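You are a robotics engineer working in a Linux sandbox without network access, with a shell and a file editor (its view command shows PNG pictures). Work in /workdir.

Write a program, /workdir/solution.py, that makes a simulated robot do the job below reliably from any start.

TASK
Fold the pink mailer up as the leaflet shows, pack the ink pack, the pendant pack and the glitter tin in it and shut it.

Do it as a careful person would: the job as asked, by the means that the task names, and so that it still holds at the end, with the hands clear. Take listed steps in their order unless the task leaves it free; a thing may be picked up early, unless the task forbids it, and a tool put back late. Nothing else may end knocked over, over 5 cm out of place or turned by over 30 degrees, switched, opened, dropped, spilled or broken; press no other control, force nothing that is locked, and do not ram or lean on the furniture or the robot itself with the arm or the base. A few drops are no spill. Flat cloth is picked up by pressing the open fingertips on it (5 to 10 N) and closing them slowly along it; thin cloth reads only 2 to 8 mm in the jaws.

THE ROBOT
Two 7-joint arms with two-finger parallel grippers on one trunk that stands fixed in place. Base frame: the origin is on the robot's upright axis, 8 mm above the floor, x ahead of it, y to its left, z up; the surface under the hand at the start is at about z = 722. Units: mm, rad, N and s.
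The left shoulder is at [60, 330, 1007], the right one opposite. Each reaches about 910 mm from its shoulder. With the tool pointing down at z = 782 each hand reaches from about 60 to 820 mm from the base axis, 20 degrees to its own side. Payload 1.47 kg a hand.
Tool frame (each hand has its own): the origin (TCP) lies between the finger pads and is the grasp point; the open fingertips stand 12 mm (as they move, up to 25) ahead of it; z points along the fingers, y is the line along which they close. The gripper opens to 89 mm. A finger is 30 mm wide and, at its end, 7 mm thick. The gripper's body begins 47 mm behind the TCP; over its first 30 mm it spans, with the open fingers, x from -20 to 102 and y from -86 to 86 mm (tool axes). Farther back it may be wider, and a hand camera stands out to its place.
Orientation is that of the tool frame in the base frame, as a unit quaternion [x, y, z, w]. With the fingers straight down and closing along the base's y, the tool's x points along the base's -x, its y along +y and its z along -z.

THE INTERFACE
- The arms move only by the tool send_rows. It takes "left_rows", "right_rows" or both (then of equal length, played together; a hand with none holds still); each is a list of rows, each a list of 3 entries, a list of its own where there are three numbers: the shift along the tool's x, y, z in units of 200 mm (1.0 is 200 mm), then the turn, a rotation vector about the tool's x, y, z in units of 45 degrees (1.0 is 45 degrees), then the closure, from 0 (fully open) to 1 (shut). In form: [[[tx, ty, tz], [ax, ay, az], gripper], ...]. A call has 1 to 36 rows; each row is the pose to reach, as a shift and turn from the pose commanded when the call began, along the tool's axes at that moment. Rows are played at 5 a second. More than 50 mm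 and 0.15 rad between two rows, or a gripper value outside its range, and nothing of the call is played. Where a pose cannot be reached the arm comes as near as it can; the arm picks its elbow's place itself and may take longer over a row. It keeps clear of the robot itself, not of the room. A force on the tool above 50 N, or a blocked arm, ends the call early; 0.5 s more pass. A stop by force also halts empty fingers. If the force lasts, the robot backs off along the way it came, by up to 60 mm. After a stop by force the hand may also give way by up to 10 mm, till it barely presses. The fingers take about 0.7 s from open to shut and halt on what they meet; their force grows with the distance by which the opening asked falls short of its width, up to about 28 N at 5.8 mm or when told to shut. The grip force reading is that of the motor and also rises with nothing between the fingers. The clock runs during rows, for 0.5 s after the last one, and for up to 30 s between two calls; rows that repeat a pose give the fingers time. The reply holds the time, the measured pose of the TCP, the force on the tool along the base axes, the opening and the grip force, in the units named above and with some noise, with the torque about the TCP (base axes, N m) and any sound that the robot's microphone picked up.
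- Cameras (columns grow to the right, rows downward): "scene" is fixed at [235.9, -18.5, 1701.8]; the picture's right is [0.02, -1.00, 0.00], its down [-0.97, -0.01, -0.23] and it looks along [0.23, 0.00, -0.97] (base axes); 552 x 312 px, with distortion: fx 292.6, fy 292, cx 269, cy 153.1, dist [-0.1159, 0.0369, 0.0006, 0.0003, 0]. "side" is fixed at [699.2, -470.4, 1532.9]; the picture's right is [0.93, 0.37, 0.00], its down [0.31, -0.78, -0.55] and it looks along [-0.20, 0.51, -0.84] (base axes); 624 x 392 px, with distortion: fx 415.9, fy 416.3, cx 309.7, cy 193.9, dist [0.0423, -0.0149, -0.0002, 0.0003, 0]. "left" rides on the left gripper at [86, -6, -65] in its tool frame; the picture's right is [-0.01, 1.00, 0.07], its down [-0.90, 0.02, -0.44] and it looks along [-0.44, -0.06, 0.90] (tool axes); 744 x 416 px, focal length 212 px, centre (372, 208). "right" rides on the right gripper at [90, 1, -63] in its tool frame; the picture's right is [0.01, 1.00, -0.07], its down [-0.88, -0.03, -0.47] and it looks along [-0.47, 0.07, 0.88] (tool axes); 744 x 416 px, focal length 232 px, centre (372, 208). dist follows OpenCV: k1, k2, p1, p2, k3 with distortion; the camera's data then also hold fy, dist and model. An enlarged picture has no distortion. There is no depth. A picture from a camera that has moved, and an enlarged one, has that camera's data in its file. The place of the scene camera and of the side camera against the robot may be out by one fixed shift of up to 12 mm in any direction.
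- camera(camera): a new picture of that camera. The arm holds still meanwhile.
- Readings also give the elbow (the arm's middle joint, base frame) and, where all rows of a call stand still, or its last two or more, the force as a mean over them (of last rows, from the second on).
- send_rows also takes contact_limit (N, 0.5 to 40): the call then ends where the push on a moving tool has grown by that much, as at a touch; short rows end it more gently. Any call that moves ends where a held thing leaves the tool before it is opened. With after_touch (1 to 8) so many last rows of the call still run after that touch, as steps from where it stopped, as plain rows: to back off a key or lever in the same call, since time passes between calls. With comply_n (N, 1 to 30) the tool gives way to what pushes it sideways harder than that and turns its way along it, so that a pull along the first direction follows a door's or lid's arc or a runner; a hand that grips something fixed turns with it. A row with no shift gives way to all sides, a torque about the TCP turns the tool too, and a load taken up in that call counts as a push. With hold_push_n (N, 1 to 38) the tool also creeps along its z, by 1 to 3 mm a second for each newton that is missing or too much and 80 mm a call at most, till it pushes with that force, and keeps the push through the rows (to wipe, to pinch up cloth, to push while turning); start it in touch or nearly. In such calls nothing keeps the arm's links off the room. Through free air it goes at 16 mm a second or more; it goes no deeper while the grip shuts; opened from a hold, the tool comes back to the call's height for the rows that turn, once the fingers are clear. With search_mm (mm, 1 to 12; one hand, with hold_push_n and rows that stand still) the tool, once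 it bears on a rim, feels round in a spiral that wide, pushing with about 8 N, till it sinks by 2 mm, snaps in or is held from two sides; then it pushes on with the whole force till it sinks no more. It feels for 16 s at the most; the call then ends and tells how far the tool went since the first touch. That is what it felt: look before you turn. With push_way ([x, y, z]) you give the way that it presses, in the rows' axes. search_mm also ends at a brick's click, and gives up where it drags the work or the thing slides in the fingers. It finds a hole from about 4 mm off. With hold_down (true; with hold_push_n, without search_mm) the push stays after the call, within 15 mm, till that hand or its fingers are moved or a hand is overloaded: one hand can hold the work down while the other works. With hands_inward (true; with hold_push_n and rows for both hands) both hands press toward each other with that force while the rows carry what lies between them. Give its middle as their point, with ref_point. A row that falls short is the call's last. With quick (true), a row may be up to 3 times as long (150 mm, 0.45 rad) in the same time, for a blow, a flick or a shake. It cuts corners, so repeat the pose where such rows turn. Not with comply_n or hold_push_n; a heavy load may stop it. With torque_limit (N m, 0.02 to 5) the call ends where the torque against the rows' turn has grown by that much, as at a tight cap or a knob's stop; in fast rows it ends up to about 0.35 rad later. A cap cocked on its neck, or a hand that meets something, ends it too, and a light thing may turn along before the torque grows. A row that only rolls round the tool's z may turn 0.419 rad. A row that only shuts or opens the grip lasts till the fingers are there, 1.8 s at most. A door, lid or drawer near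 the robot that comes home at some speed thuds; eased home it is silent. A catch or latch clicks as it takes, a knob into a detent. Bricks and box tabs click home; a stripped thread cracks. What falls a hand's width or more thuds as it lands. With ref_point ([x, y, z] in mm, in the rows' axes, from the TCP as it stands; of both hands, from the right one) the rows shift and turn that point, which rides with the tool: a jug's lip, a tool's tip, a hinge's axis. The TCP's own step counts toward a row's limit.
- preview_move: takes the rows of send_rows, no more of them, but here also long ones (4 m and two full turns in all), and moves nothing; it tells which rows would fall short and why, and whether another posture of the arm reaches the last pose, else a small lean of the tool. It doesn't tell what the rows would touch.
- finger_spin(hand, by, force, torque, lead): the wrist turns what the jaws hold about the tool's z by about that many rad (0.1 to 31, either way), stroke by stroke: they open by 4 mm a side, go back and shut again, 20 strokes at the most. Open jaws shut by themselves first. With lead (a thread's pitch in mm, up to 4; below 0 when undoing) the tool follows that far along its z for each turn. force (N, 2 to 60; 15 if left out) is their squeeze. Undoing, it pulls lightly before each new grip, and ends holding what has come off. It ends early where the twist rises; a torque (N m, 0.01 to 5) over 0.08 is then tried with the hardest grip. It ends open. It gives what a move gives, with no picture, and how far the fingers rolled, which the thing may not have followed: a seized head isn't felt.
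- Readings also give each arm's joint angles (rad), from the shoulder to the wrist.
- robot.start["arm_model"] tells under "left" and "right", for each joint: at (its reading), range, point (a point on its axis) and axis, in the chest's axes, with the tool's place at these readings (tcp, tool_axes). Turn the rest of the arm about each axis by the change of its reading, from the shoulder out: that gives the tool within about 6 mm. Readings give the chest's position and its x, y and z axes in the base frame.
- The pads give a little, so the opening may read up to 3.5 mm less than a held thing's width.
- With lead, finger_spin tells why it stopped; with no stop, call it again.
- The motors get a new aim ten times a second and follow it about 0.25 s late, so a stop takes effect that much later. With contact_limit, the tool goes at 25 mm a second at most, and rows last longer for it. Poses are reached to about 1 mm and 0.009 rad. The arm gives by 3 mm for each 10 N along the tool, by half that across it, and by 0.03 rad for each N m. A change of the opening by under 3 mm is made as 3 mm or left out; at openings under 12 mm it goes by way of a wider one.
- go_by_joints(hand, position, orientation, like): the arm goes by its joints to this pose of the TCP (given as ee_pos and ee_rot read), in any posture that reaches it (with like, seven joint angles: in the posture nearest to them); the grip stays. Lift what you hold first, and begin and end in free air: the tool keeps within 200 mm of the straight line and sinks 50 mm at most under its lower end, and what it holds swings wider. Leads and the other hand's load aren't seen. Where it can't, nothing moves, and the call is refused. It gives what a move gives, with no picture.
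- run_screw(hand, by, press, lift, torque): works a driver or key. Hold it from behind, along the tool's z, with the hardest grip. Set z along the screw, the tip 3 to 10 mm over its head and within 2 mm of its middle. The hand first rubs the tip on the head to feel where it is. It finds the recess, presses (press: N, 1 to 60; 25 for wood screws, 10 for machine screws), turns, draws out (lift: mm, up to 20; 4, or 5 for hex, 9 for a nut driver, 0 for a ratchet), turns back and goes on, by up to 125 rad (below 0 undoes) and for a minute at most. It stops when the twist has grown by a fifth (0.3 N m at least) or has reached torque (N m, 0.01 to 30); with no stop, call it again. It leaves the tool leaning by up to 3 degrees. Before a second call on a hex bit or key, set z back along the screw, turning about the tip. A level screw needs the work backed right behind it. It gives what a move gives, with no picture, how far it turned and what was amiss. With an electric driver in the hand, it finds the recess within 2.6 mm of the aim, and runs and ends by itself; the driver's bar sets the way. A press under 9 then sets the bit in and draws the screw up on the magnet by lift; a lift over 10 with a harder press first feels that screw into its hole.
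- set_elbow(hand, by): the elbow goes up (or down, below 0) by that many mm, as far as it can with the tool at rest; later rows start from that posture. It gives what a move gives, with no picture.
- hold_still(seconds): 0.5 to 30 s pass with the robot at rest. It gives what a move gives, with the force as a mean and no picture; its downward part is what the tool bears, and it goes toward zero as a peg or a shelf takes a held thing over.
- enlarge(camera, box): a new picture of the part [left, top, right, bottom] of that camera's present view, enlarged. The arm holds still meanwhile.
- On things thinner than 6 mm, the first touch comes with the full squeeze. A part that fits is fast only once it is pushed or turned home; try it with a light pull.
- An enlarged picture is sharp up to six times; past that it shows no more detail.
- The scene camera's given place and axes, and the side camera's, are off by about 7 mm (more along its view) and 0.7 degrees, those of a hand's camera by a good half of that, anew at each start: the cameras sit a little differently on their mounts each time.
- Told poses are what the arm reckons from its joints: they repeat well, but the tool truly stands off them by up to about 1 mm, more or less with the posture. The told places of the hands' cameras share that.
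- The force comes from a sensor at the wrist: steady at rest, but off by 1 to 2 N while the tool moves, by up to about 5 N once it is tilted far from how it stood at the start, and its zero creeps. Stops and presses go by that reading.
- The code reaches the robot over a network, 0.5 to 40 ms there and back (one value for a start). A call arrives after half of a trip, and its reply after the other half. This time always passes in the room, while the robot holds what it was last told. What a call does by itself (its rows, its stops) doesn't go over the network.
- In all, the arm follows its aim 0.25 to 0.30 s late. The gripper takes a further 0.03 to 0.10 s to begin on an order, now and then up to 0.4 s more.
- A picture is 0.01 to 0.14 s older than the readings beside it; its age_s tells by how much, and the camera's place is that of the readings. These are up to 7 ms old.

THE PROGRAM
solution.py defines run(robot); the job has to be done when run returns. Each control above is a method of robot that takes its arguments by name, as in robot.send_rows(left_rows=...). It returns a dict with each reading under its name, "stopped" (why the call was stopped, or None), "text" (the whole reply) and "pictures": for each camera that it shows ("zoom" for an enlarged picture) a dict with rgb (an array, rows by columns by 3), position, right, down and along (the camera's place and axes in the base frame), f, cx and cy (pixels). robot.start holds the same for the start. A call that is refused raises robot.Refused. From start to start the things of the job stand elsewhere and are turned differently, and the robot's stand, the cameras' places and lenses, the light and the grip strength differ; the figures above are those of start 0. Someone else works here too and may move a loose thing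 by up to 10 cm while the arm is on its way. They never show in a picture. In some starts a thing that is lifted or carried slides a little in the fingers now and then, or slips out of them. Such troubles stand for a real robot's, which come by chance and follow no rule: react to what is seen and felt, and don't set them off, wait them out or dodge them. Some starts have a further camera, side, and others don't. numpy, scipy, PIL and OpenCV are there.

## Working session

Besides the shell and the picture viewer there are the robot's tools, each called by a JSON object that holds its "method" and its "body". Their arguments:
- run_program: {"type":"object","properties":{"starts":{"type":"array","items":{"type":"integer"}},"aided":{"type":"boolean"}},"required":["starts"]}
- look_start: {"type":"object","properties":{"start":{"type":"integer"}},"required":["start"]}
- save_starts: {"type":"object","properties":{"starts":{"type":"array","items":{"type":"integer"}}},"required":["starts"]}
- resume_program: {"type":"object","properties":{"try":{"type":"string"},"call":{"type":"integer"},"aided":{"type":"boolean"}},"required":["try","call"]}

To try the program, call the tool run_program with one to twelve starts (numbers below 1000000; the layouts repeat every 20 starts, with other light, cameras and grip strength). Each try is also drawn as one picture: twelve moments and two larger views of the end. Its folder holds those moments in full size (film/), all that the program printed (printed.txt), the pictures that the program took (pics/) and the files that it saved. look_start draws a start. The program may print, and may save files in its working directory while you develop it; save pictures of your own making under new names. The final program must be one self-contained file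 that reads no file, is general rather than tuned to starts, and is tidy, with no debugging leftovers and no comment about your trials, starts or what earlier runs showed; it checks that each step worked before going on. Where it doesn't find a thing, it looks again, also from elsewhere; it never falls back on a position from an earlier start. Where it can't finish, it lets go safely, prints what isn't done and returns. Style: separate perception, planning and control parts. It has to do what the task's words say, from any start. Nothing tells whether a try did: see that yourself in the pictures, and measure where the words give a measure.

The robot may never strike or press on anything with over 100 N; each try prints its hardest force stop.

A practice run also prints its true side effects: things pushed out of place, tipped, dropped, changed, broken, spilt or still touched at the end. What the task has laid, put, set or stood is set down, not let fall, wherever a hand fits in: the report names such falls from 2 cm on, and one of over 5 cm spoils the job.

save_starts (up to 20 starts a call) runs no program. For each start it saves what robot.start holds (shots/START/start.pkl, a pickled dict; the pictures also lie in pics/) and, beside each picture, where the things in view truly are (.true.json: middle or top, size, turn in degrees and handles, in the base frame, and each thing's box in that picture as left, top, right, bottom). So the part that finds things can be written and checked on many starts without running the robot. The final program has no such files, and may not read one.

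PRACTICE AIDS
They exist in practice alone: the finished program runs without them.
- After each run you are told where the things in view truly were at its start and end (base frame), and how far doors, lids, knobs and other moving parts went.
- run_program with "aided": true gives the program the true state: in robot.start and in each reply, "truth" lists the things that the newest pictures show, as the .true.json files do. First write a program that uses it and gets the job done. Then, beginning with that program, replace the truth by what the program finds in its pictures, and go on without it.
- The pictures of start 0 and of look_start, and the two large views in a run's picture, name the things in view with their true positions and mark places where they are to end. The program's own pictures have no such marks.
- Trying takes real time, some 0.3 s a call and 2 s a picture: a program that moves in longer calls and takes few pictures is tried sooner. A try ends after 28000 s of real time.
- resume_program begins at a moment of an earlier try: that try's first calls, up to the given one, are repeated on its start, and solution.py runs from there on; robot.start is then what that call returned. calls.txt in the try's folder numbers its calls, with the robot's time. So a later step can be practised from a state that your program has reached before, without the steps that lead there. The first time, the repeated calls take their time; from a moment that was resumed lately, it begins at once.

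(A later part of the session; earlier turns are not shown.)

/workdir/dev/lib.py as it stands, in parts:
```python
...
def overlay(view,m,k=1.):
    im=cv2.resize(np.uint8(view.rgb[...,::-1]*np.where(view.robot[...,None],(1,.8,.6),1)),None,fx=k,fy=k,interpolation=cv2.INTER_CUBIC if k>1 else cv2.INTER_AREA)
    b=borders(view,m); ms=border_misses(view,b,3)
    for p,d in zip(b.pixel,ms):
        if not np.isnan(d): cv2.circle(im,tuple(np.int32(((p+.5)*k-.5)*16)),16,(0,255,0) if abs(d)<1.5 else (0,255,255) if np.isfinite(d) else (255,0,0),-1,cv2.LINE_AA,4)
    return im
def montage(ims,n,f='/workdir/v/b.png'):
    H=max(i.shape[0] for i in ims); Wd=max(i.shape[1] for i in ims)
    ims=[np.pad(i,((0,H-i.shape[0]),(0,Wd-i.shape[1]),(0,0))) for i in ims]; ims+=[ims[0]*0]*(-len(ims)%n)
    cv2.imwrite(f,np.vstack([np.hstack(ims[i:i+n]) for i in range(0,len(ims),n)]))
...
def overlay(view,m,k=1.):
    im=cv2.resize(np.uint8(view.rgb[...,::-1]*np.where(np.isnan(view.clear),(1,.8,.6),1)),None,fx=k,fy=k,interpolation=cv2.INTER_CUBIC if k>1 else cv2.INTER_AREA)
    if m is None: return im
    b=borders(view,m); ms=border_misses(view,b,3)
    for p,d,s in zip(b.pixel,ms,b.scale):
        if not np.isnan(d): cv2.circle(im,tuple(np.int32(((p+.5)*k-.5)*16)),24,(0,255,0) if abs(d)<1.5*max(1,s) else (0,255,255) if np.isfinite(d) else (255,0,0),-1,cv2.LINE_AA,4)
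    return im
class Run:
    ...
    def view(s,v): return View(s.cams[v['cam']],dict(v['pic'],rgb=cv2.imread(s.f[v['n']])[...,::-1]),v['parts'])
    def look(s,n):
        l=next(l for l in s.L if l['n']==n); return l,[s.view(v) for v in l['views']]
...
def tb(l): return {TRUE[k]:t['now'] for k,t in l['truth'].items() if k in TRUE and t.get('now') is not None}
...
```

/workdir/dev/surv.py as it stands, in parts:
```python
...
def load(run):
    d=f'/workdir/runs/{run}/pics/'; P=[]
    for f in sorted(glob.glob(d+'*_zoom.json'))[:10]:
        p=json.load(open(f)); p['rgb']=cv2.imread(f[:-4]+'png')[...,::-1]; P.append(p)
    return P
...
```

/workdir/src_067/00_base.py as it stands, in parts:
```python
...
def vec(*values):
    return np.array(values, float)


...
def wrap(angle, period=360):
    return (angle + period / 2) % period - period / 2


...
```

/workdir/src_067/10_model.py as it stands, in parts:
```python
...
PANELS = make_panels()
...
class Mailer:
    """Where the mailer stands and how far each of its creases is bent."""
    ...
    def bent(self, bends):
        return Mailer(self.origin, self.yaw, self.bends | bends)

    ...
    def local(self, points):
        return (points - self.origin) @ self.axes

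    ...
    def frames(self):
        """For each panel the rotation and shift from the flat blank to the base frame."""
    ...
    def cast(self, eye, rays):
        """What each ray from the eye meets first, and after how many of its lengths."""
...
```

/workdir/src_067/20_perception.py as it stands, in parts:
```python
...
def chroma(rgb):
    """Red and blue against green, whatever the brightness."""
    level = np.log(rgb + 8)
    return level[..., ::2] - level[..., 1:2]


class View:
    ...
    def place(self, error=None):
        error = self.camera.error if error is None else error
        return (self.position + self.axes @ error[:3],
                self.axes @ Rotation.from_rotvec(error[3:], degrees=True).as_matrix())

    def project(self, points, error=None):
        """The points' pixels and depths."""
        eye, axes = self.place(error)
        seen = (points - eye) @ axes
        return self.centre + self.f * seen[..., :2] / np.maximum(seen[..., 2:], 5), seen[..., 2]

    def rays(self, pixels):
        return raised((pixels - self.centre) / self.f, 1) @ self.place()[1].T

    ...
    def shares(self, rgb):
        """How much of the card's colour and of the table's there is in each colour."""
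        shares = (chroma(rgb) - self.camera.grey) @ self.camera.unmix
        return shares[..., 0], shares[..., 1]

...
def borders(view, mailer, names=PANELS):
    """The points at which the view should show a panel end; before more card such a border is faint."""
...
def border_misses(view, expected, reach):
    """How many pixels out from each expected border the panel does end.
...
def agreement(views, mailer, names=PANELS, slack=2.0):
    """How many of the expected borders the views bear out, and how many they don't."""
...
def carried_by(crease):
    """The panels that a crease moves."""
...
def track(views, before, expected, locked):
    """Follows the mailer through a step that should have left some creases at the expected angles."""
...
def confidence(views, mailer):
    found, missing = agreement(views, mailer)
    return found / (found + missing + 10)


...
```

View /workdir/v/b.png

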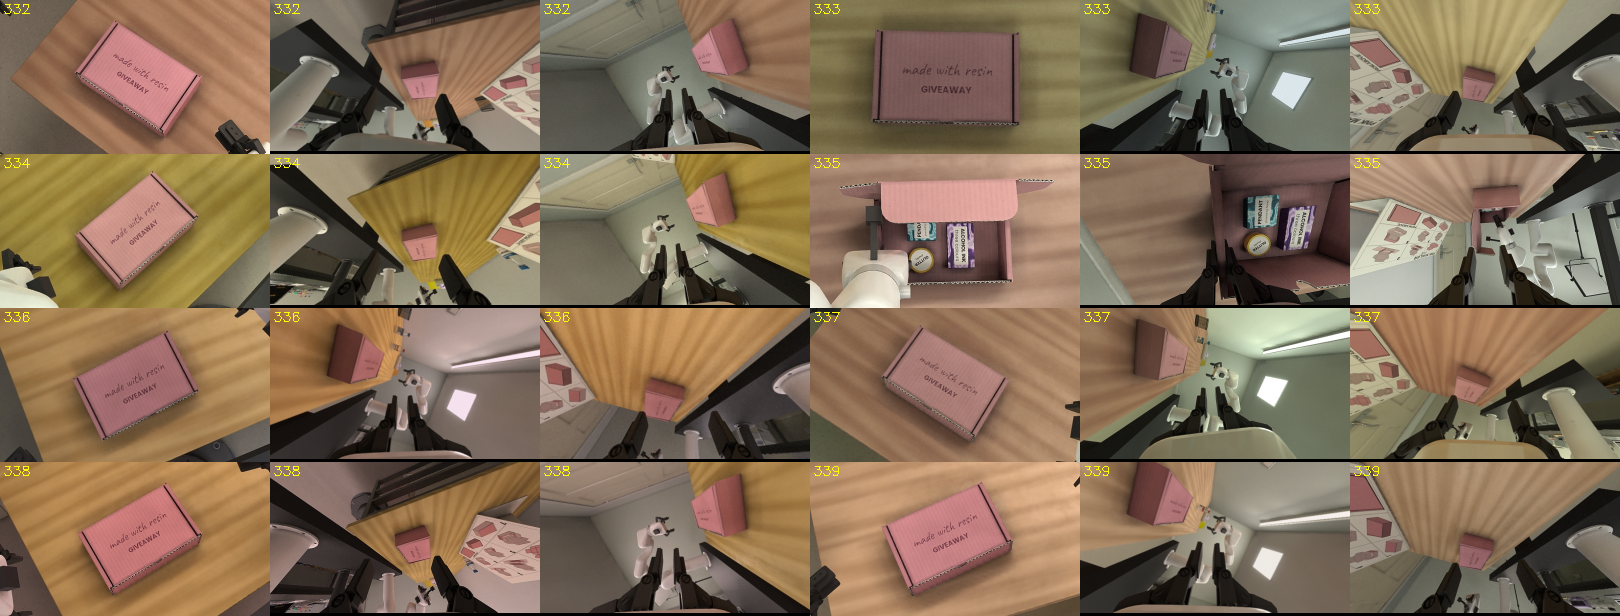

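{"method": "run_program", "body": {"starts": [335,1015,1035,1055], "aided": true}}

```text
start 335: the program ran to its end; ended at 572 s after 405 calls; force stops 0; side effects: none; picture: runs/069_start335/film.png
truly, at the start (base frame, mm): pink mailer middle [459.0, -84.0, 725.0], turned -69.0 degrees; ink pack middle [740.0, -228.0, 732.0], turned 148.0 degrees; pink mailer inside top [463.0, -83.0, 726.0], turned -69.0 degrees; pendant pack middle [733.0, 229.0, 732.0], turned 35.0 degrees; glitter tin middle [501.0, 207.0, 731.0], turned 138.0 degrees; pink mailer right inner wall middle [540.0, -291.0, 725.0], turned to 0.0 degrees (shut 90.0, open 0.0); pink mailer right wall top middle [526.0, -256.0, 725.0], turned to 0.0 degrees (shut 90.0, open 0.0); pink mailer right outer wall middle [513.0, -222.0, 725.0], turned to 0.0 degrees (shut 90.0, open 0.0); pink mailer right back ear middle [608.0, -179.0, 725.0], turned to 0.0 degrees (shut 90.0, open 0.0); pink mailer right front ear middle [414.0, -255.0, 725.0], turned to -0.0 degrees (shut 90.0, open 0.0); pink mailer right lid wing middle [702.0, -126.0, 725.0], turned to 0.0 degrees (shut 90.0, open 0.0); pink mailer left inner wall middle [378.0, 122.0, 725.0], turned to 0.0 degrees (shut 90.0, open 0.0); pink mailer left wall top middle [392.0, 88.0, 725.0], turned to 0.0 degrees (shut 90.0, open 0.0); pink mailer back wall middle [557.0, -46.0, 725.0], turned to -0.0 degrees (shut 90.0, open 0.0); pink mailer left back ear middle [504.0, 86.0, 725.0], turned to 0.0 degrees (shut 90.0, open 0.0); pink mailer left outer wall middle [405.0, 53.0, 725.0], turned to 0.0 degrees (shut 90.0, open 0.0)
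truly, at the end (base frame, mm): pink mailer middle [479.0, -83.0, 725.0], turned -90.0 degrees; ink pack middle [474.0, -118.0, 735.0], turned -180.0 degrees; pink mailer inside top [483.0, -83.0, 726.0], turned -90.0 degrees; pendant pack middle [506.0, -49.0, 735.0], turned 0.0 degrees; glitter tin middle [449.0, -47.0, 734.0], turned 124.0 degrees; pink mailer left wall top middle [478.0, 27.0, 793.0], turned to 88.2 degrees (shut 90.0, open 0.0); pink mailer left front ear middle [439.0, 27.0, 758.0], turned to 89.6 degrees (shut 90.0, open 0.0); pink mailer left inner wall middle [478.0, 23.0, 760.0], turned to 91.2 degrees (shut 90.0, open 0.0); pink mailer left lid wing middle [551.0, 45.0, 865.0], turned to 1.2 degrees (shut 90.0, open 0.0); pink mailer left outer wall middle [478.0, 30.0, 759.0], turned to 89.6 degrees (shut 90.0, open 0.0); pink mailer left back ear middle [518.0, 27.0, 758.0], turned to 89.6 degrees (shut 90.0, open 0.0); pink mailer tuck flap middle [524.0, -83.0, 938.0], turned to 80.7 degrees (shut 90.0, open 0.0); pink mailer front wall middle [407.0, -84.0, 759.0], turned to 89.5 degrees (shut 90.0, open 0.0); pink mailer lid middle [553.0, -83.0, 863.0], turned to 0.0 degrees (shut 90.0, open 0.0); pink mailer back wall middle [551.0, -83.0, 759.0], turned to 89.0 degrees (shut 90.0, open 0.0); pink mailer right wall top middle [480.0, -193.0, 793.0], turned to 92.2 degrees (shut 90.0, open 0.0)
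truly, parts that move: pink mailer right inner wall turns from 90 (shut) to 0 (open) degrees: 0 at the start, 0 to 108.2 on the way, 87.1 at the end; pink mailer right wall top turns from 90 (shut) to 0 (open) degrees: 0 at the start, -0.2 to 99.5 on the way, 92.2 at the end; pink mailer right outer wall turns from 90 (shut) to 0 (open) degrees: 0 at the start, -0.1 to 90.4 on the way, 89.6 at the end; pink mailer right back ear turns from 90 (shut) to 0 (open) degrees: 0 at the start, -10.3 to 167 on the way, 89.6 at the end; pink mailer right front ear turns from 90 (shut) to 0 (open) degrees: -0 at the start, -9.2 to 168.9 on the way, 89.6 at the end; pink mailer right lid wing turns from 90 (shut) to 0 (open) degrees: 0 at the start, -10.1 to 0.1 on the way, -1.5 at the end; pink mailer left inner wall turns from 90 (shut) to 0 (open) degrees: 0 at the start, 0 to 107.9 on the way, 91.2 at the end; pink mailer left wall top turns from 90 (shut) to 0 (open) degrees: 0 at the start, 0 to 99.5 on the way, 88.2 at the end
Stopped while bending the flap and the wings: the tuck flap does not take a crease.
Not done: bending the flap and the wings, shutting the lid

start 1015: the program ran to its end; ended at 538 s after 404 calls; force stops 0; side effects: gift mailer front is still touched; picture: runs/069_start1015/film.png
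truly, at the start (base frame, mm): pink mailer middle [459.0, -84.0, 725.0], turned -69.0 degrees; ink pack middle [740.0, -228.0, 732.0], turned 148.0 degrees; pink mailer inside top [463.0, -83.0, 726.0], turned -69.0 degrees; pendant pack middle [733.0, 229.0, 732.0], turned 35.0 degrees; glitter tin middle [501.0, 207.0, 731.0], turned 138.0 degrees; pink mailer left inner wall middle [378.0, 122.0, 725.0], turned to 0.0 degrees (shut 90.0, open 0.0); pink mailer left wall top middle [392.0, 88.0, 725.0], turned to 0.0 degrees (shut 90.0, open 0.0); pink mailer left back ear middle [504.0, 86.0, 725.0], turned to 0.0 degrees (shut 90.0, open 0.0); pink mailer left outer wall middle [405.0, 53.0, 725.0], turned to 0.0 degrees (shut 90.0, open 0.0); pink mailer right outer wall middle [513.0, -222.0, 725.0], turned to 0.0 degrees (shut 90.0, open 0.0); pink mailer right wall top middle [526.0, -256.0, 725.0], turned to 0.0 degrees (shut 90.0, open 0.0); pink mailer right front ear middle [414.0, -255.0, 725.0], turned to -0.0 degrees (shut 90.0, open 0.0); pink mailer right inner wall middle [540.0, -291.0, 725.0], turned to 0.0 degrees (shut 90.0, open 0.0); pink mailer right back ear middle [608.0, -179.0, 725.0], turned to 0.0 degrees (shut 90.0, open 0.0); pink mailer left lid wing middle [609.0, 112.0, 725.0], turned to 0.0 degrees (shut 90.0, open 0.0); pink mailer left front ear middle [310.0, 10.0, 725.0], turned to -0.0 degrees (shut 90.0, open 0.0)
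truly, at the end (base frame, mm): pink mailer middle [466.0, -79.0, 725.0], turned -90.0 degrees; ink pack middle [461.0, -114.0, 735.0], turned -180.0 degrees; pink mailer inside top [470.0, -79.0, 726.0], turned -90.0 degrees; pendant pack middle [493.0, -46.0, 735.0], turned 90.0 degrees; glitter tin middle [439.0, -44.0, 734.0], turned -176.0 degrees; pink mailer front wall middle [394.0, -80.0, 759.0], turned to 89.9 degrees (shut 90.0, open 0.0); pink mailer right front ear middle [427.0, -190.0, 758.0], turned to 89.6 degrees (shut 90.0, open 0.0); pink mailer right wall top middle [466.0, -190.0, 793.0], turned to 91.7 degrees (shut 90.0, open 0.0); pink mailer right inner wall middle [466.0, -186.0, 759.0], turned to 87.7 degrees (shut 90.0, open 0.0); pink mailer right outer wall middle [466.0, -193.0, 759.0], turned to 89.6 degrees (shut 90.0, open 0.0); pink mailer left lid wing middle [513.0, 37.0, 864.0], turned to 56.5 degrees (shut 90.0, open 0.0); pink mailer right back ear middle [505.0, -190.0, 757.0], turned to 89.6 degrees (shut 90.0, open 0.0); pink mailer right lid wing middle [509.0, -178.0, 864.0], turned to 97.2 degrees (shut 90.0, open 0.0); pink mailer back wall middle [537.0, -79.0, 759.0], turned to 91.0 degrees (shut 90.0, open 0.0); pink mailer left wall top middle [466.0, 31.0, 793.0], turned to 88.8 degrees (shut 90.0, open 0.0); pink mailer left front ear middle [427.0, 31.0, 758.0], turned to 89.6 degrees (shut 90.0, open 0.0)
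truly, parts that move: pink mailer left inner wall turns from 90 (shut) to 0 (open) degrees: 0 at the start, 0 to 108.6 on the way, 90.6 at the end; pink mailer left wall top turns from 90 (shut) to 0 (open) degrees: 0 at the start, 0 to 99.3 on the way, 88.8 at the end; pink mailer left back ear turns from 90 (shut) to 0 (open) degrees: 0 at the start, -10.5 to 161.9 on the way, 89.6 at the end; pink mailer left outer wall turns from 90 (shut) to 0 (open) degrees: 0 at the start, 0 to 90.4 on the way, 89.6 at the end; pink mailer right outer wall turns from 90 (shut) to 0 (open) degrees: 0 at the start, 0 to 90.4 on the way, 89.6 at the end; pink mailer right wall top turns from 90 (shut) to 0 (open) degrees: 0 at the start, -0.2 to 99.4 on the way, 91.7 at the end; pink mailer right front ear turns from 90 (shut) to 0 (open) degrees: -0 at the start, -7.2 to 170.8 on the way, 89.6 at the end; pink mailer right inner wall turns from 90 (shut) to 0 (open) degrees: 0 at the start, 0 to 108.8 on the way, 87.7 at the end

start 1035: the program ran to its end; ended at 569 s after 424 calls; force stops 0; side effects: gift mailer front is still touched; picture: runs/069_start1035/film.png
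truly, at the start (base frame, mm): pink mailer middle [459.0, -84.0, 725.0], turned -69.0 degrees; ink pack middle [740.0, -228.0, 732.0], turned 148.0 degrees; pink mailer inside top [463.0, -83.0, 726.0], turned -69.0 degrees; pendant pack middle [733.0, 229.0, 732.0], turned 35.0 degrees; glitter tin middle [501.0, 207.0, 731.0], turned 138.0 degrees; pink mailer right front ear middle [414.0, -255.0, 725.0], turned to -0.0 degrees (shut 90.0, open 0.0); pink mailer right outer wall middle [513.0, -222.0, 725.0], turned to 0.0 degrees (shut 90.0, open 0.0); pink mailer right wall top middle [526.0, -256.0, 725.0], turned to 0.0 degrees (shut 90.0, open 0.0); pink mailer right inner wall middle [540.0, -291.0, 725.0], turned to 0.0 degrees (shut 90.0, open 0.0); pink mailer left inner wall middle [378.0, 122.0, 725.0], turned to 0.0 degrees (shut 90.0, open 0.0); pink mailer left wall top middle [392.0, 88.0, 725.0], turned to 0.0 degrees (shut 90.0, open 0.0); pink mailer front wall middle [361.0, -123.0, 725.0], turned to 0.0 degrees (shut 90.0, open 0.0); pink mailer right back ear middle [608.0, -179.0, 725.0], turned to 0.0 degrees (shut 90.0, open 0.0); pink mailer left back ear middle [504.0, 86.0, 725.0], turned to 0.0 degrees (shut 90.0, open 0.0); pink mailer left outer wall middle [405.0, 53.0, 725.0], turned to 0.0 degrees (shut 90.0, open 0.0); pink mailer back wall middle [557.0, -46.0, 725.0], turned to -0.0 degrees (shut 90.0, open 0.0)
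truly, at the end (base frame, mm): pink mailer middle [478.0, -79.0, 725.0], turned -90.0 degrees; ink pack middle [474.0, -114.0, 735.0], turned 180.0 degrees; pink mailer inside top [482.0, -79.0, 726.0], turned -90.0 degrees; pendant pack middle [509.0, -46.0, 735.0], turned 90.0 degrees; glitter tin middle [451.0, -43.0, 734.0], turned 168.0 degrees; pink mailer front wall middle [407.0, -79.0, 759.0], turned to 89.9 degrees (shut 90.0, open 0.0); pink mailer right front ear middle [439.0, -189.0, 758.0], turned to 89.6 degrees (shut 90.0, open 0.0); pink mailer right wall top middle [478.0, -190.0, 793.0], turned to 92.7 degrees (shut 90.0, open 0.0); pink mailer right inner wall middle [478.0, -186.0, 759.0], turned to 86.7 degrees (shut 90.0, open 0.0); pink mailer right outer wall middle [478.0, -193.0, 759.0], turned to 89.6 degrees (shut 90.0, open 0.0); pink mailer left lid wing middle [527.0, 37.0, 864.0], turned to 56.4 degrees (shut 90.0, open 0.0); pink mailer right back ear middle [516.0, -190.0, 757.0], turned to 89.6 degrees (shut 90.0, open 0.0); pink mailer right lid wing middle [522.0, -177.0, 864.0], turned to 100.2 degrees (shut 90.0, open 0.0); pink mailer back wall middle [549.0, -80.0, 759.0], turned to 91.0 degrees (shut 90.0, open 0.0); pink mailer left wall top middle [479.0, 31.0, 793.0], turned to 88.0 degrees (shut 90.0, open 0.0); pink mailer left front ear middle [440.0, 31.0, 758.0], turned to 89.6 degrees (shut 90.0, open 0.0)
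truly, parts that move: pink mailer right front ear turns from 90 (shut) to 0 (open) degrees: -0 at the start, -9.4 to 168.3 on the way, 89.6 at the end; pink mailer right outer wall turns from 90 (shut) to 0 (open) degrees: 0 at the start, 0 to 90.4 on the way, 89.6 at the end; pink mailer right wall top turns from 90 (shut) to 0 (open) degrees: 0 at the start, -0.2 to 99.5 on the way, 92.7 at the end; pink mailer right inner wall turns from 90 (shut) to 0 (open) degrees: 0 at the start, 0 to 108.2 on the way, 86.7 at the end; pink mailer left inner wall turns from 90 (shut) to 0 (open) degrees: 0 at the start, 0 to 107.9 on the way, 91.4 at the end; pink mailer left wall top turns from 90 (shut) to 0 (open) degrees: 0 at the start, 0 to 97.2 on the way, 88 at the end; pink mailer front wall turns from 90 (shut) to 0 (open) degrees: 0 at the start, 0 to 140.3 on the way, 89.9 at the end; pink mailer right back ear turns from 90 (shut) to 0 (open) degrees: 0 at the start, -10 to 165 on the way, 89.6 at the end

start 1055: the program ran to its end; ended at 539 s after 406 calls; force stops 0; side effects: gift mailer front is still touched; picture: runs/069_start1055/film.png
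truly, at the start (base frame, mm): pink mailer middle [459.0, -84.0, 725.0], turned -69.0 degrees; ink pack middle [740.0, -228.0, 732.0], turned 148.0 degrees; pink mailer inside top [463.0, -83.0, 726.0], turned -69.0 degrees; pendant pack middle [733.0, 229.0, 732.0], turned 35.0 degrees; glitter tin middle [501.0, 207.0, 731.0], turned 138.0 degrees; pink mailer right outer wall middle [513.0, -222.0, 725.0], turned to 0.0 degrees (shut 90.0, open 0.0); pink mailer right wall top middle [526.0, -256.0, 725.0], turned to 0.0 degrees (shut 90.0, open 0.0); pink mailer right front ear middle [414.0, -255.0, 725.0], turned to -0.0 degrees (shut 90.0, open 0.0); pink mailer right inner wall middle [540.0, -291.0, 725.0], turned to 0.0 degrees (shut 90.0, open 0.0); pink mailer right back ear middle [608.0, -179.0, 725.0], turned to 0.0 degrees (shut 90.0, open 0.0); pink mailer left inner wall middle [378.0, 122.0, 725.0], turned to 0.0 degrees (shut 90.0, open 0.0); pink mailer left wall top middle [392.0, 88.0, 725.0], turned to 0.0 degrees (shut 90.0, open 0.0); pink mailer left back ear middle [504.0, 86.0, 725.0], turned to 0.0 degrees (shut 90.0, open 0.0); pink mailer left outer wall middle [405.0, 53.0, 725.0], turned to 0.0 degrees (shut 90.0, open 0.0); pink mailer front wall middle [361.0, -123.0, 725.0], turned to 0.0 degrees (shut 90.0, open 0.0); pink mailer back wall middle [557.0, -46.0, 725.0], turned to -0.0 degrees (shut 90.0, open 0.0)
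truly, at the end (base frame, mm): pink mailer middle [470.0, -83.0, 725.0], turned -91.0 degrees; ink pack middle [465.0, -119.0, 735.0], turned 180.0 degrees; pink mailer inside top [474.0, -83.0, 726.0], turned -91.0 degrees; pendant pack middle [501.0, -50.0, 735.0], turned 90.0 degrees; glitter tin middle [444.0, -48.0, 734.0], turned 169.0 degrees; pink mailer front wall middle [399.0, -82.0, 759.0], turned to 89.9 degrees (shut 90.0, open 0.0); pink mailer right front ear middle [430.0, -192.0, 758.0], turned to 89.6 degrees (shut 90.0, open 0.0); pink mailer right wall top middle [469.0, -193.0, 793.0], turned to 93.2 degrees (shut 90.0, open 0.0); pink mailer right inner wall middle [469.0, -189.0, 759.0], turned to 86.2 degrees (shut 90.0, open 0.0); pink mailer right outer wall middle [469.0, -196.0, 759.0], turned to 89.6 degrees (shut 90.0, open 0.0); pink mailer left lid wing middle [520.0, 33.0, 864.0], turned to 57.6 degrees (shut 90.0, open 0.0); pink mailer right back ear middle [508.0, -193.0, 757.0], turned to 89.6 degrees (shut 90.0, open 0.0); pink mailer right lid wing middle [514.0, -182.0, 864.0], turned to 97.4 degrees (shut 90.0, open 0.0); pink mailer back wall middle [541.0, -83.0, 759.0], turned to 91.0 degrees (shut 90.0, open 0.0); pink mailer left wall top middle [471.0, 27.0, 793.0], turned to 88.7 degrees (shut 90.0, open 0.0); pink mailer left front ear middle [432.0, 28.0, 758.0], turned to 89.6 degrees (shut 90.0, open 0.0)
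truly, parts that move: pink mailer right outer wall turns from 90 (shut) to 0 (open) degrees: 0 at the start, 0 to 90.4 on the way, 89.6 at the end; pink mailer right wall top turns from 90 (shut) to 0 (open) degrees: 0 at the start, -0.2 to 99.5 on the way, 93.2 at the end; pink mailer right front ear turns from 90 (shut) to 0 (open) degrees: -0 at the start, -8.1 to 170.3 on the way, 89.6 at the end; pink mailer right inner wall turns from 90 (shut) to 0 (open) degrees: 0 at the start, 0 to 108.6 on the way, 86.2 at the end; pink mailer right back ear turns from 90 (shut) to 0 (open) degrees: 0 at the start, -10.5 to 162.6 on the way, 89.6 at the end; pink mailer left inner wall turns from 90 (shut) to 0 (open) degrees: 0 at the start, 0 to 108.7 on the way, 90.7 at the end; pink mailer left wall top turns from 90 (shut) to 0 (open) degrees: 0 at the start, 0 to 99.4 on the way, 88.7 at the end; pink mailer left back ear turns from 90 (shut) to 0 (open) degrees: 0 at the start, -10.5 to 162.5 on the way, 89.6 at the end
```

```bash
cd /workdir; grep -n "LOOK\|== " runs/069_start335/log.txt | tail -50
```

```text
49:#61 LOOK push_front_wall c0.86 460,-81,723 21.7 err -0.3,0.3 -0.3 FW=69/70 LFE=-1/-1 RFE=-1/-1
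55:== 2 creasing the back wall call 65 t=96.4 first=left
59:#71 LOOK pin c0.82 457,-84,723 21.2 err -0.1,-0.1 0.2
62:#76 LOOK grip_front_wall c0.78 457,-84,723 21.1 err 0.5,0.2 0.1 FW=89/90
69:#85 LOOK crease_back_wall c0.88 459,-84,723 21.2 err -0.1,0.4 0.2 BW=29/29
73:#91 LOOK leave_front_wall c0.87 434,-94,723 21.3 err 0.3,0.1 0.3 FW=66/67
74:== 3 raising the back wall call 91 t=125.0 first=left
79:#98 LOOK pin c0.76 434,-94,723 21.3 err 0.3,0.1 0.3
85:#106 LOOK raise_back_wall c0.75 433,-94,723 21.5 err 0.2,-0.5 -0.5 BW=69/70 L=2
88:== 4 folding the ears in call 108 t=154.5 first=left
91:#113 LOOK grip_front_wall c0.87 434,-95,723 21.8 err 0.4,-0.1 -0.2 FW=89/91 BW=66/66
95:#119 LOOK face_robot c0.87 438,-94,723 15.5 err 0.1,-0.3 0.5 BW=65/65
100:#126 LOOK fold_back_ear c0.87 439,-95,723 15.2 err 0.4,0.4 0.2 BW=59/58 LBE=85/85
105:#133 LOOK fold_front_ear c0.87 441,-95,723 14.6 err 0.4,-0.4 -0.4 BW=59/58 LFE=88/88
108:#138 LOOK leave_front_wall c0.87 440,-95,723 14.6 err 0.5,-0.1 -0.4 FW=67/68 BW=59
112:#144 LOOK grip_front_wall c0.87 441,-93,723 14.5 err 0.3,-0.1 -0.5 FW=89/90 BW=58/58
117:#151 LOOK fold_back_ear c0.86 442,-94,723 14.4 err 0.7,0.1 0.4 BW=58 RBE=87/86
122:#158 LOOK fold_front_ear c0.86 441,-93,723 14.3 err 0.7,-0.1 0.3 BW=58/58 RFE=88/86
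123:== 5 raising the side walls call 158 t=218.9 first=left
131:#167 LOOK crease_side c0.84 441,-90,723 14.1 err -0.0,0.6 0.1 BW=59/58 ROW=42/40
135:#173 LOOK leave_front_wall c0.83 442,-90,723 13.9 err 0.3,-0.2 -0.1 FW=67/68 BW=59
139:#179 LOOK grip_front_wall c0.85 444,-91,723 13.7 err -0.1,-0.0 -0.3 FW=89/90 BW=59/58
147:#188 LOOK crease_side c0.86 445,-91,723 13.6 err 0.2,0.6 -0.4 BW=60/59 LOW=43/41
148:== 6 locking the first side wall call 188 t=264.7 first=left
151:#193 LOOK leave_front_wall c0.87 445,-91,723 13.6 err 0.3,0.1 -0.4 FW=68/68 BW=60
155:#199 LOOK lock_first_side c0.79 446,-91,723 13.7 err 0.8,-0.3 -0.3 FW=88/90 BW=82/81
168:#214 LOOK finish_roll c0.69 448,-90,723 14.2 err -0.4,0.4 0.2
174:== 7 locking the second side wall call 219 t=327.9 first=left
175:#222 LOOK lock_second_side c0.78 449,-89,723 13.9 err 1.0,0.3 -0.1 FW=87/89 BW=89/88
190:#239 LOOK finish_roll c0.61 449,-91,723 14.2 err 0.6,-1.4 0.2
195:#244 LOOK lock_second_side c0.79 447,-90,723 14.1 err -1.3,0.4 0.1 LOW=90/90 ROW=90/90
196:== 8 packing the things call 244 t=365.9 first=left
201:#251 LOOK find_things c0.71 446,-90,723 13.9 err -1.8,0.0 -0.1
221:#271 LOOK bring_alongside c0.69 447,-90,723 13.8 err -1.4,-0.0 -0.2
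231:#282 LOOK find_things c0.72 447,-90,723 14.0 err -1.3,0.4 -0.0
237:#289 LOOK find_things c0.74 446,-90,723 14.0 err -1.6,0.2 -0.0
257:#309 LOOK bring_alongside c0.76 446,-90,723 14.0 err -1.7,0.3 -0.0
264:#318 LOOK push_back c0.72 447,-90,723 14.0 err -1.0,0.6 -0.0
270:#325 LOOK find_things c0.76 447,-90,723 13.8 err -1.4,0.1 -0.2
276:#332 LOOK find_things c0.75 447,-90,723 13.9 err -1.3,0.2 -0.1
289:#347 LOOK bring_alongside c0.76 447,-90,723 13.9 err -1.2,0.4 -0.1
299:#358 LOOK find_things c0.76 447,-90,723 13.9 err -1.3,0.2 -0.1
303:== 9 bending the flap and the wings call 361 t=497.5 first=left
304:#364 LOOK bend_lid_flaps c0.76 447,-90,723 13.9 err -1.3,0.2 -0.1
309:#371 LOOK bend_flap c0.76 476,-83,723 -0.1 err -2.6,-0.0 -0.1
315:#379 LOOK bend_flap c0.71 479,-83,723 0.3 err 0.5,0.3 0.3 TF=17
317:#383 LOOK bend_flap c0.77 477,-83,723 0.3 err -1.8,-0.0 0.3 TF=17/65
322:#390 LOOK bend_flap c0.71 479,-83,723 0.4 err -0.4,0.5 0.4 TF=18
324:#394 LOOK bend_flap c0.78 478,-83,723 0.4 err -0.9,-0.0 0.4 TF=17/77
329:#401 LOOK bend_flap c0.70 479,-82,723 0.5 err -0.0,0.7 0.5 TF=16
```

```bash
cd /workdir; cat > /tmp/a.py <<'E'
exec(open('/workdir/dev/lib.py').read())
R=Run('069_start335'); l,vs=R.look(379)
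m=Mailer(*l['after']); print({k:round(v) for k,v in m.bends.items()})
for a in range(0,90,6):
    print(a,[tuple(np.round(agreement([v],m.bent({'flap':a}),['flap'],3.),1)) for v in vs])
montage([overlay(v,m,1.2) for v in (vs[0],vs[2])]+[overlay(v,m.bent({'flap':65}),1.2) for v in (vs[0],vs[2])],2)
for c in R.cams.values(): print(c.name,c.grey,c.unmix,c.error)
E
python3 /tmp/a.py
```

```text
{'floor': 0, 'front': 90, 'back': 90, 'lid': -1, 'flap': 17, 'left front ear': 90, 'left back ear': 90, 'left outer': 90, 'left ledge': 90, 'left inner': 90, 'left wing': 0, 'right front ear': 90, 'right back ear': 90, 'right outer': 90, 'right ledge': 90, 'right inner': 90, 'right wing': -3}
0 [(np.float64(0.0), np.float64(30.0)), (np.float64(0.0), np.float64(0.0)), (np.float64(0.0), np.float64(6.0))]
6 [(np.float64(11.1), np.float64(18.9)), (np.float64(0.0), np.float64(0.0)), (np.float64(0.0), np.float64(6.0))]
12 [(np.float64(0.0), np.float64(0.0)), (np.float64(0.0), np.float64(0.0)), (np.float64(0.0), np.float64(7.0))]
18 [(np.float64(35.2), np.float64(0.8)), (np.float64(0.0), np.float64(0.0)), (np.float64(0.0), np.float64(7.0))]
24 [(np.float64(33.8), np.float64(2.2)), (np.float64(0.0), np.float64(0.0)), (np.float64(0.0), np.float64(8.0))]
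30 [(np.float64(32.8), np.float64(3.2)), (np.float64(0.0), np.float64(0.0)), (np.float64(0.0), np.float64(11.0))]
36 [(np.float64(34.7), np.float64(3.3)), (np.float64(0.0), np.float64(0.0)), (np.float64(0.8), np.float64(14.2))]
42 [(np.float64(35.0), np.float64(3.0)), (np.float64(0.0), np.float64(0.0)), (np.float64(0.0), np.float64(19.0))]
48 [(np.float64(34.8), np.float64(2.2)), (np.float64(0.0), np.float64(0.0)), (np.float64(1.0), np.float64(21.0))]
54 [(np.float64(35.5), np.float64(1.5)), (np.float64(0.0), np.float64(0.0)), (np.float64(0.9), np.float64(26.1))]
60 [(np.float64(35.1), np.float64(0.9)), (np.float64(0.0), np.float64(0.0)), (np.float64(1.2), np.float64(33.8))]
66 [(np.float64(35.2), np.float64(0.8)), (np.float64(0.0), np.float64(0.0)), (np.float64(0.4), np.float64(35.6))]
72 [(np.float64(35.1), np.float64(0.9)), (np.float64(0.0), np.float64(0.0)), (np.float64(0.2), np.float64(33.8))]
78 [(np.float64(34.7), np.float64(1.3)), (np.float64(0.0), np.float64(0.0)), (np.float64(0.0), np.float64(10.0))]
84 [(np.float64(33.2), np.float64(1.8)), (np.float64(0.0), np.float64(0.0)), (np.float64(0.0), np.float64(8.0))]
scene [-0.01 -0.14] [[  1.21   3.2 ]
 [  7.92 -10.15]] [-2.21  0.49  3.5   0.11 -0.03  0.49]
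left [-0.05 -0.14] [[  1.21   3.2 ]
 [  7.92 -10.15]] [ 0.72  0.86  9.94  0.1  -0.01 -0.2 ]
right [-0.04 -0.13] [[  1.21   3.2 ]
 [  7.92 -10.15]] [-2.52 -1.63 -0.61 -0.23  0.5  -0.02]
```

View /workdir/v/b.png

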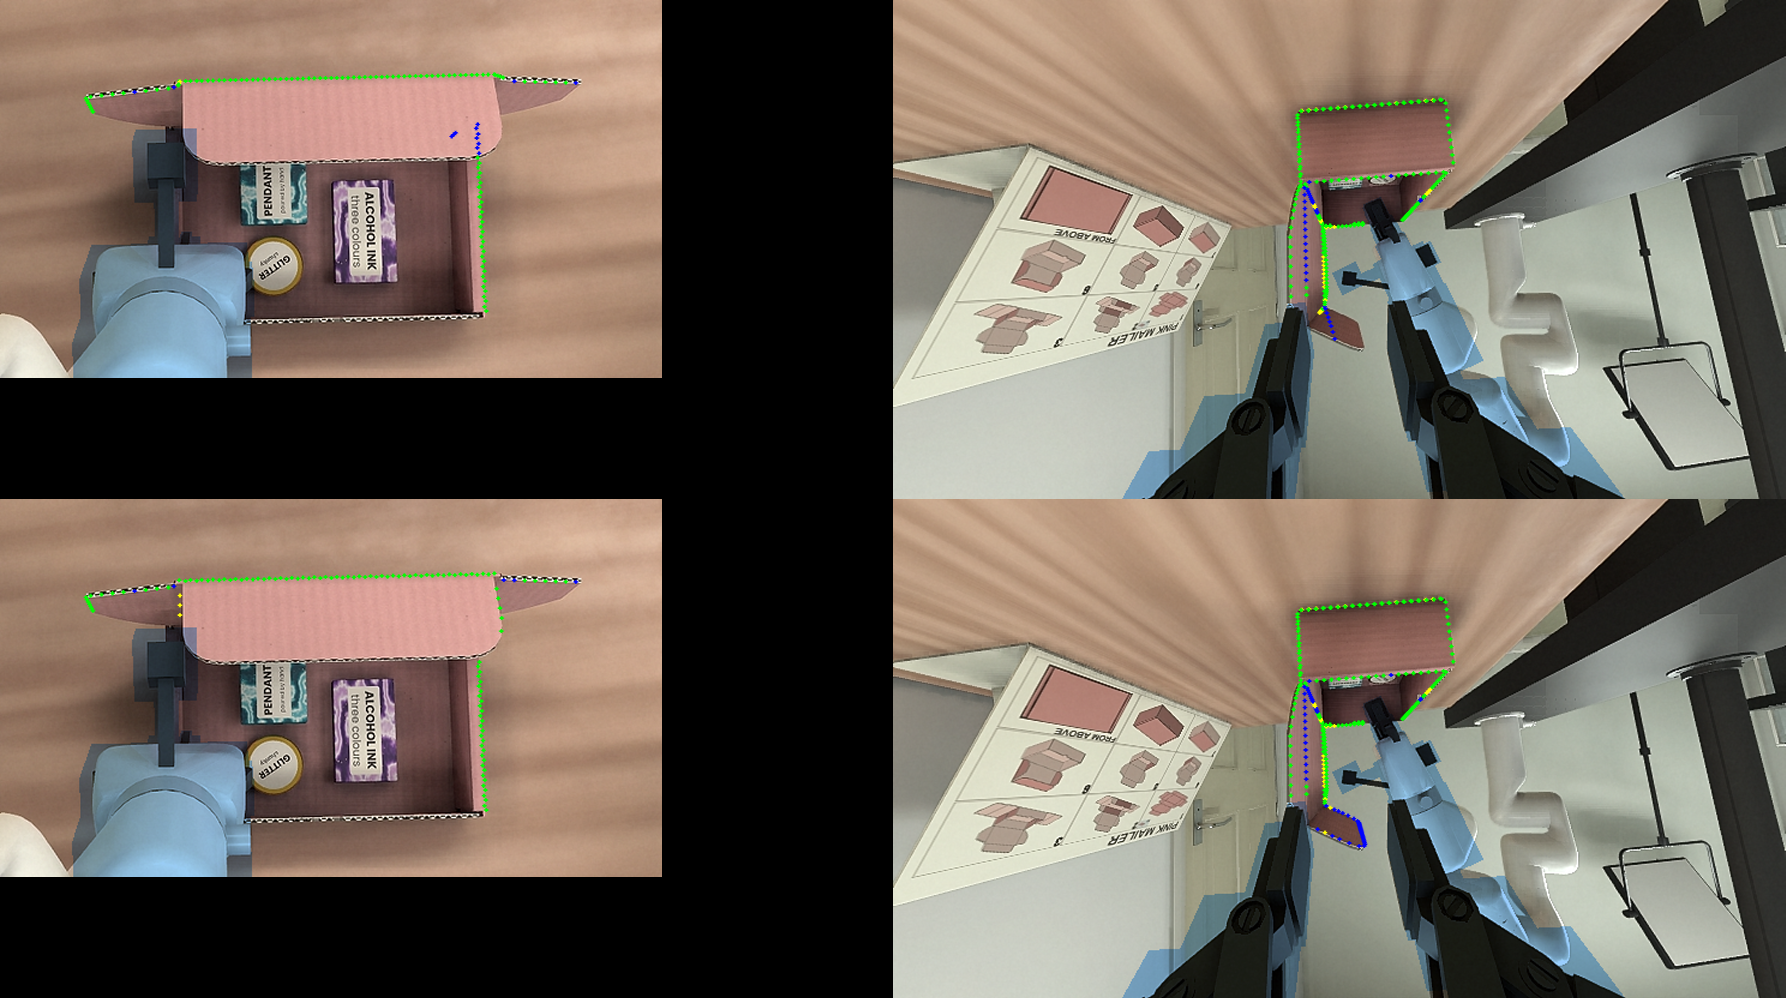

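```bash
cd /workdir; cat > /tmp/a.py <<'E'
exec(open('/workdir/dev/lib.py').read())
R=Run('069_start335'); l,vs=R.look(379)
m=Mailer(*l['after']).bent({'flap':65})
v=vs[2]
for nm,p in dict(flap=(375,275),wall=(385,310),wall2=(395,265),box=(400,115),table=(400,50),wing=(338,200)).items():
    c=v.rgb[p[1]-1:p[1]+2,p[0]-1:p[0]+2].mean((0,1)); print(nm,c,chroma(c)-v.camera.grey,np.round(v.shares(c),2))
v=vs[0]; b=borders(v,m,['flap']); print(len(b.pixel)); ms=border_misses(v,b,6)
for p,q,d,f in zip(b.point,b.pixel,ms,b.faint):
    if p[0]>281: print(p,q,round(d,1),f)
E
python3 /tmp/a.py
```

```text
flap [105.67  70.33  61.56] [0.42 0.01] [0.61 1.19]
wall [152.78 159.   143.56] [0.01 0.04] [ 0.29 -0.34]
wall2 [158.44 164.44 150.33] [0.01 0.05] [ 0.38 -0.45]
box [141.33  98.    87.  ] [0.39 0.02] [0.65 1.  ]
table [159.78 131.   108.56] [ 0.23 -0.04] [-0.07  1.18]
wing [156.78 120.44 115.89] [0.29 0.1 ] [ 1.12 -0.04]
38
[290.68  98.3    0.  ] [149.48  79.94] -2.2 True
[298.2  98.3   0. ] [149.47  88.05] -2.3 True
[305.72  98.3    0.  ] [149.46  96.24] -2.4 True
[313.24  98.3    0.  ] [149.46 104.52] nan True
[323.    96.69   0.  ] [151.65 115.36] nan True
[323.   -96.69   0.  ] [417.29 109.62] 0.5 False
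[313.24 -98.3    0.  ] [417.63  98.74] -0.6 False
[305.72 -98.3    0.  ] [416.2   90.49] -0.9 True
[298.2 -98.3   0. ] [414.79  82.33] -0.9 True
[290.68 -98.3    0.  ] [413.39  74.25] -0.9 True
```

```bash
cd /workdir; cat > /tmp/a.py <<'E'
exec(open('/workdir/dev/lib.py').read())
R=Run('069_start335'); l,vs=R.look(379)
m=Mailer(*l['after']).bent({'flap':65})
v=vs[0]; ax,sh=m.frames()['flap']
for z in (0,3):
    p=ax@vec(341,0,z)+sh; q,d=v.project(p); print(q,d)
    print(m.cast(v.place()[0],v.rays(np.array([q+(0,o) for o in (-2.5,-.05,.5,1,2,3,6)]))))
print(PANELS['flap'].marks[:,0].shape, PANELS['flap'].outline)
E
python3 /tmp/a.py
```

```text
[286.25 132.93] 760.8063322277283
(array([1, 2, 2, 2, 2, 1, 1]), array([761.98, 760.87, 761.46, 761.99, 763.06, 998.04, 997.7 ]))
[285.97 135.27] 763.3017911960894
(array([1, 1, 1, 1, 1, 1, 1]), array([760.85, 998.12, 998.06, 998.  , 997.89, 997.78, 997.44]))
(130, 3) [[279.4  -98.3 ]
 [279.4   98.3 ]
 [317.    98.3 ]
 [329.    95.08]
 [337.78  86.3 ]
 [341.    74.3 ]
 [341.   -74.3 ]
 [337.78 -86.3 ]
 [329.   -95.08]
 [317.   -98.3 ]]
```

```bash
cd /workdir; nproc; cat > dev/evalall.py <<'E'
"""evalall.py VARIANT : replays all recorded looks, saves errors to /tmp/ev_VARIANT.pkl"""
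import os; os.environ['OMP_NUM_THREADS']=os.environ['OPENBLAS_NUM_THREADS']='1'
exec(open('/workdir/dev/lib.py').read()); cv2.setNumThreads(1)
from multiprocessing import Pool
V_=sys.argv[1]
if os.path.exists(f'/tmp/var_{V_}.py'): exec(open(f'/tmp/var_{V_}.py').read())
def one(name):
    R=Run(name); out=[]
    for i,l in enumerate(R.L):
        try: vs=[R.view(v) for v in l['views']]
        except Exception as e: continue
        locked=set(PANELS)-{"floor",*carried_by("lid")} if 8 in R.S and l['n']>R.S[8]['n'] else set()
        m=track(vs,Mailer(*l['before']),l['expected'],locked); t=l['truth'].get('pink mailer'); T=tb(l)
        out.append(dict(run=name,n=l['n'],where=l['where'],c=confidence(vs,m),exp=l['expected'],b=m.bends,T=T,
             e=np.r_[-m.local(vec(*t['centre']))[:2],wrap(m.yaw-t['yaw']-90,180)] if t else None))
    return out
names=[d.split('/')[-2] for p in (sys.argv[2:] or ['056','065','069']) for d in sorted(glob.glob(f'/workdir/runs/{p}*/data.pkl'))]
with Pool(os.cpu_count()) as P: res=sum(P.map(one,names,1),[])
pickle.dump(res,open(f'/tmp/ev_{V_}.pkl','wb'))
E
cat > dev/evalsum.py <<'E'
import pickle,sys,numpy as np
from collections import defaultdict
for V in sys.argv[1:]:
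    res=pickle.load(open(f'/tmp/ev_{V}.pkl','rb')); print('=====',V,len(res))
    E=np.array([r['e'] for r in res if r['e'] is not None]); d=np.hypot(E[:,0],E[:,1]); C=np.array([r['c'] for r in res])
    print('pos 50/90/99/max',np.percentile(d,[50,90,99,100]).round(2),'yaw',np.percentile(abs(E[:,2]),[50,99,100]).round(2),'conf min/1/50',np.percentile(C,[0,1,50]).round(2))
    G=defaultdict(list); B=defaultdict(list)
    for r in res:
        for k,x in r['exp'].items():
            key=(r['where'],k.replace('left ','').replace('right ',''),round(x)); B[key].append(r['b'][k])
            if k in r['T']: G[key].append((r['b'][k]-r['T'][k],r['run'][9:],r['n']))
    for key in B:
        g=G[key] or [(0,'',0)]; e=np.array([a[0] for a in g]); w=g[abs(e).argmax()]
        print(f"{key[0][:17]:17} {key[1]:9} {key[2]:3} seen {min(B[key]):4.0f}..{max(B[key]):4.0f} n{len(G[key]):3}/{len(B[key]):3} rms {np.sqrt((e**2).mean()):4.1f} worst {w[0]:5.1f} {w[1]}#{w[2]}")
E
time python3 dev/evalall.py old; python3 dev/evalsum.py old
```

```text
2
===== old 1130
pos 50/90/99/max [0.9  1.73 2.79 8.55] yaw [0.24 0.67 0.78] conf min/1/50 [0.59 0.64 0.8 ]
lift_front_edge   front      21 seen   23..  28 n 24/ 24 rms  0.5 worst  -0.9 1055#46
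push_front_wall   front      80 seen   69..  72 n 24/ 24 rms  0.8 worst  -1.8 1013#60
push_front_wall   front ear  -9 seen   -4..   0 n 48/ 48 rms  0.8 worst   1.7 74#62
grip_front_wall   front      90 seen   86..  99 n118/118 rms  1.5 worst   8.2 1013#75
crease_back_wall  back       27 seen   26..  30 n 24/ 24 rms  0.5 worst   1.4 1055#87
leave_front_wall  front      71 seen   66..  72 n 96/ 96 rms  0.6 worst   1.7 70#133
raise_back_wall   back       67 seen   68..  70 n 19/ 24 rms  0.4 worst  -0.9 1018#105
raise_back_wall   lid         0 seen    1..   2 n  0/ 24 rms  0.0 worst   0.0 #0
fold_back_ear     back ear   86 seen   83..  90 n 48/ 48 rms  1.4 worst   2.2 68#120
fold_front_ear    front ear  87 seen   86..  93 n 48/ 48 rms  1.8 worst   3.3 1005#127
crease_side       outer      41 seen   41..  44 n 48/ 48 rms  2.4 worst   9.4 1015#167
lock_first_side   front      90 seen   86..  92 n 24/ 24 rms  0.6 worst  -1.2 335#199
lock_first_side   back       90 seen   79..  84 n 24/ 24 rms  1.3 worst   2.6 1018#198
lock_second_side  front      88 seen   87..  91 n 24/ 24 rms  0.7 worst  -1.9 335#222
lock_second_side  back       88 seen   86..  93 n 24/ 24 rms  1.9 worst   5.8 1012#220
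lock_second_side  outer      88 seen   89..  91 n 46/ 46 rms  0.6 worst   1.6 71#235
bend_flap         flap       67 seen   16..  67 n  0/ 25 rms  0.0 worst   0.0 #0
sweep_wing        wing       56 seen   55..  79 n 44/ 44 rms  4.5 worst  22.5 317#375
square_wing       wing       95 seen   78.. 100 n 22/ 22 rms  5.2 worst -19.3 73#376
leave_front_wall  front      89 seen   83..  92 n 19/ 19 rms  3.2 worst  -7.0 1005#392
shut_lid          lid        50 seen   46..  50 n 19/ 19 rms  2.0 worst   2.4 67#405
shut_lid          lid        91 seen   89..  92 n  0/ 19 rms  0.0 worst   0.0 #0
real	2m29.091s
user	4m41.387s
sys	0m2.491s
```

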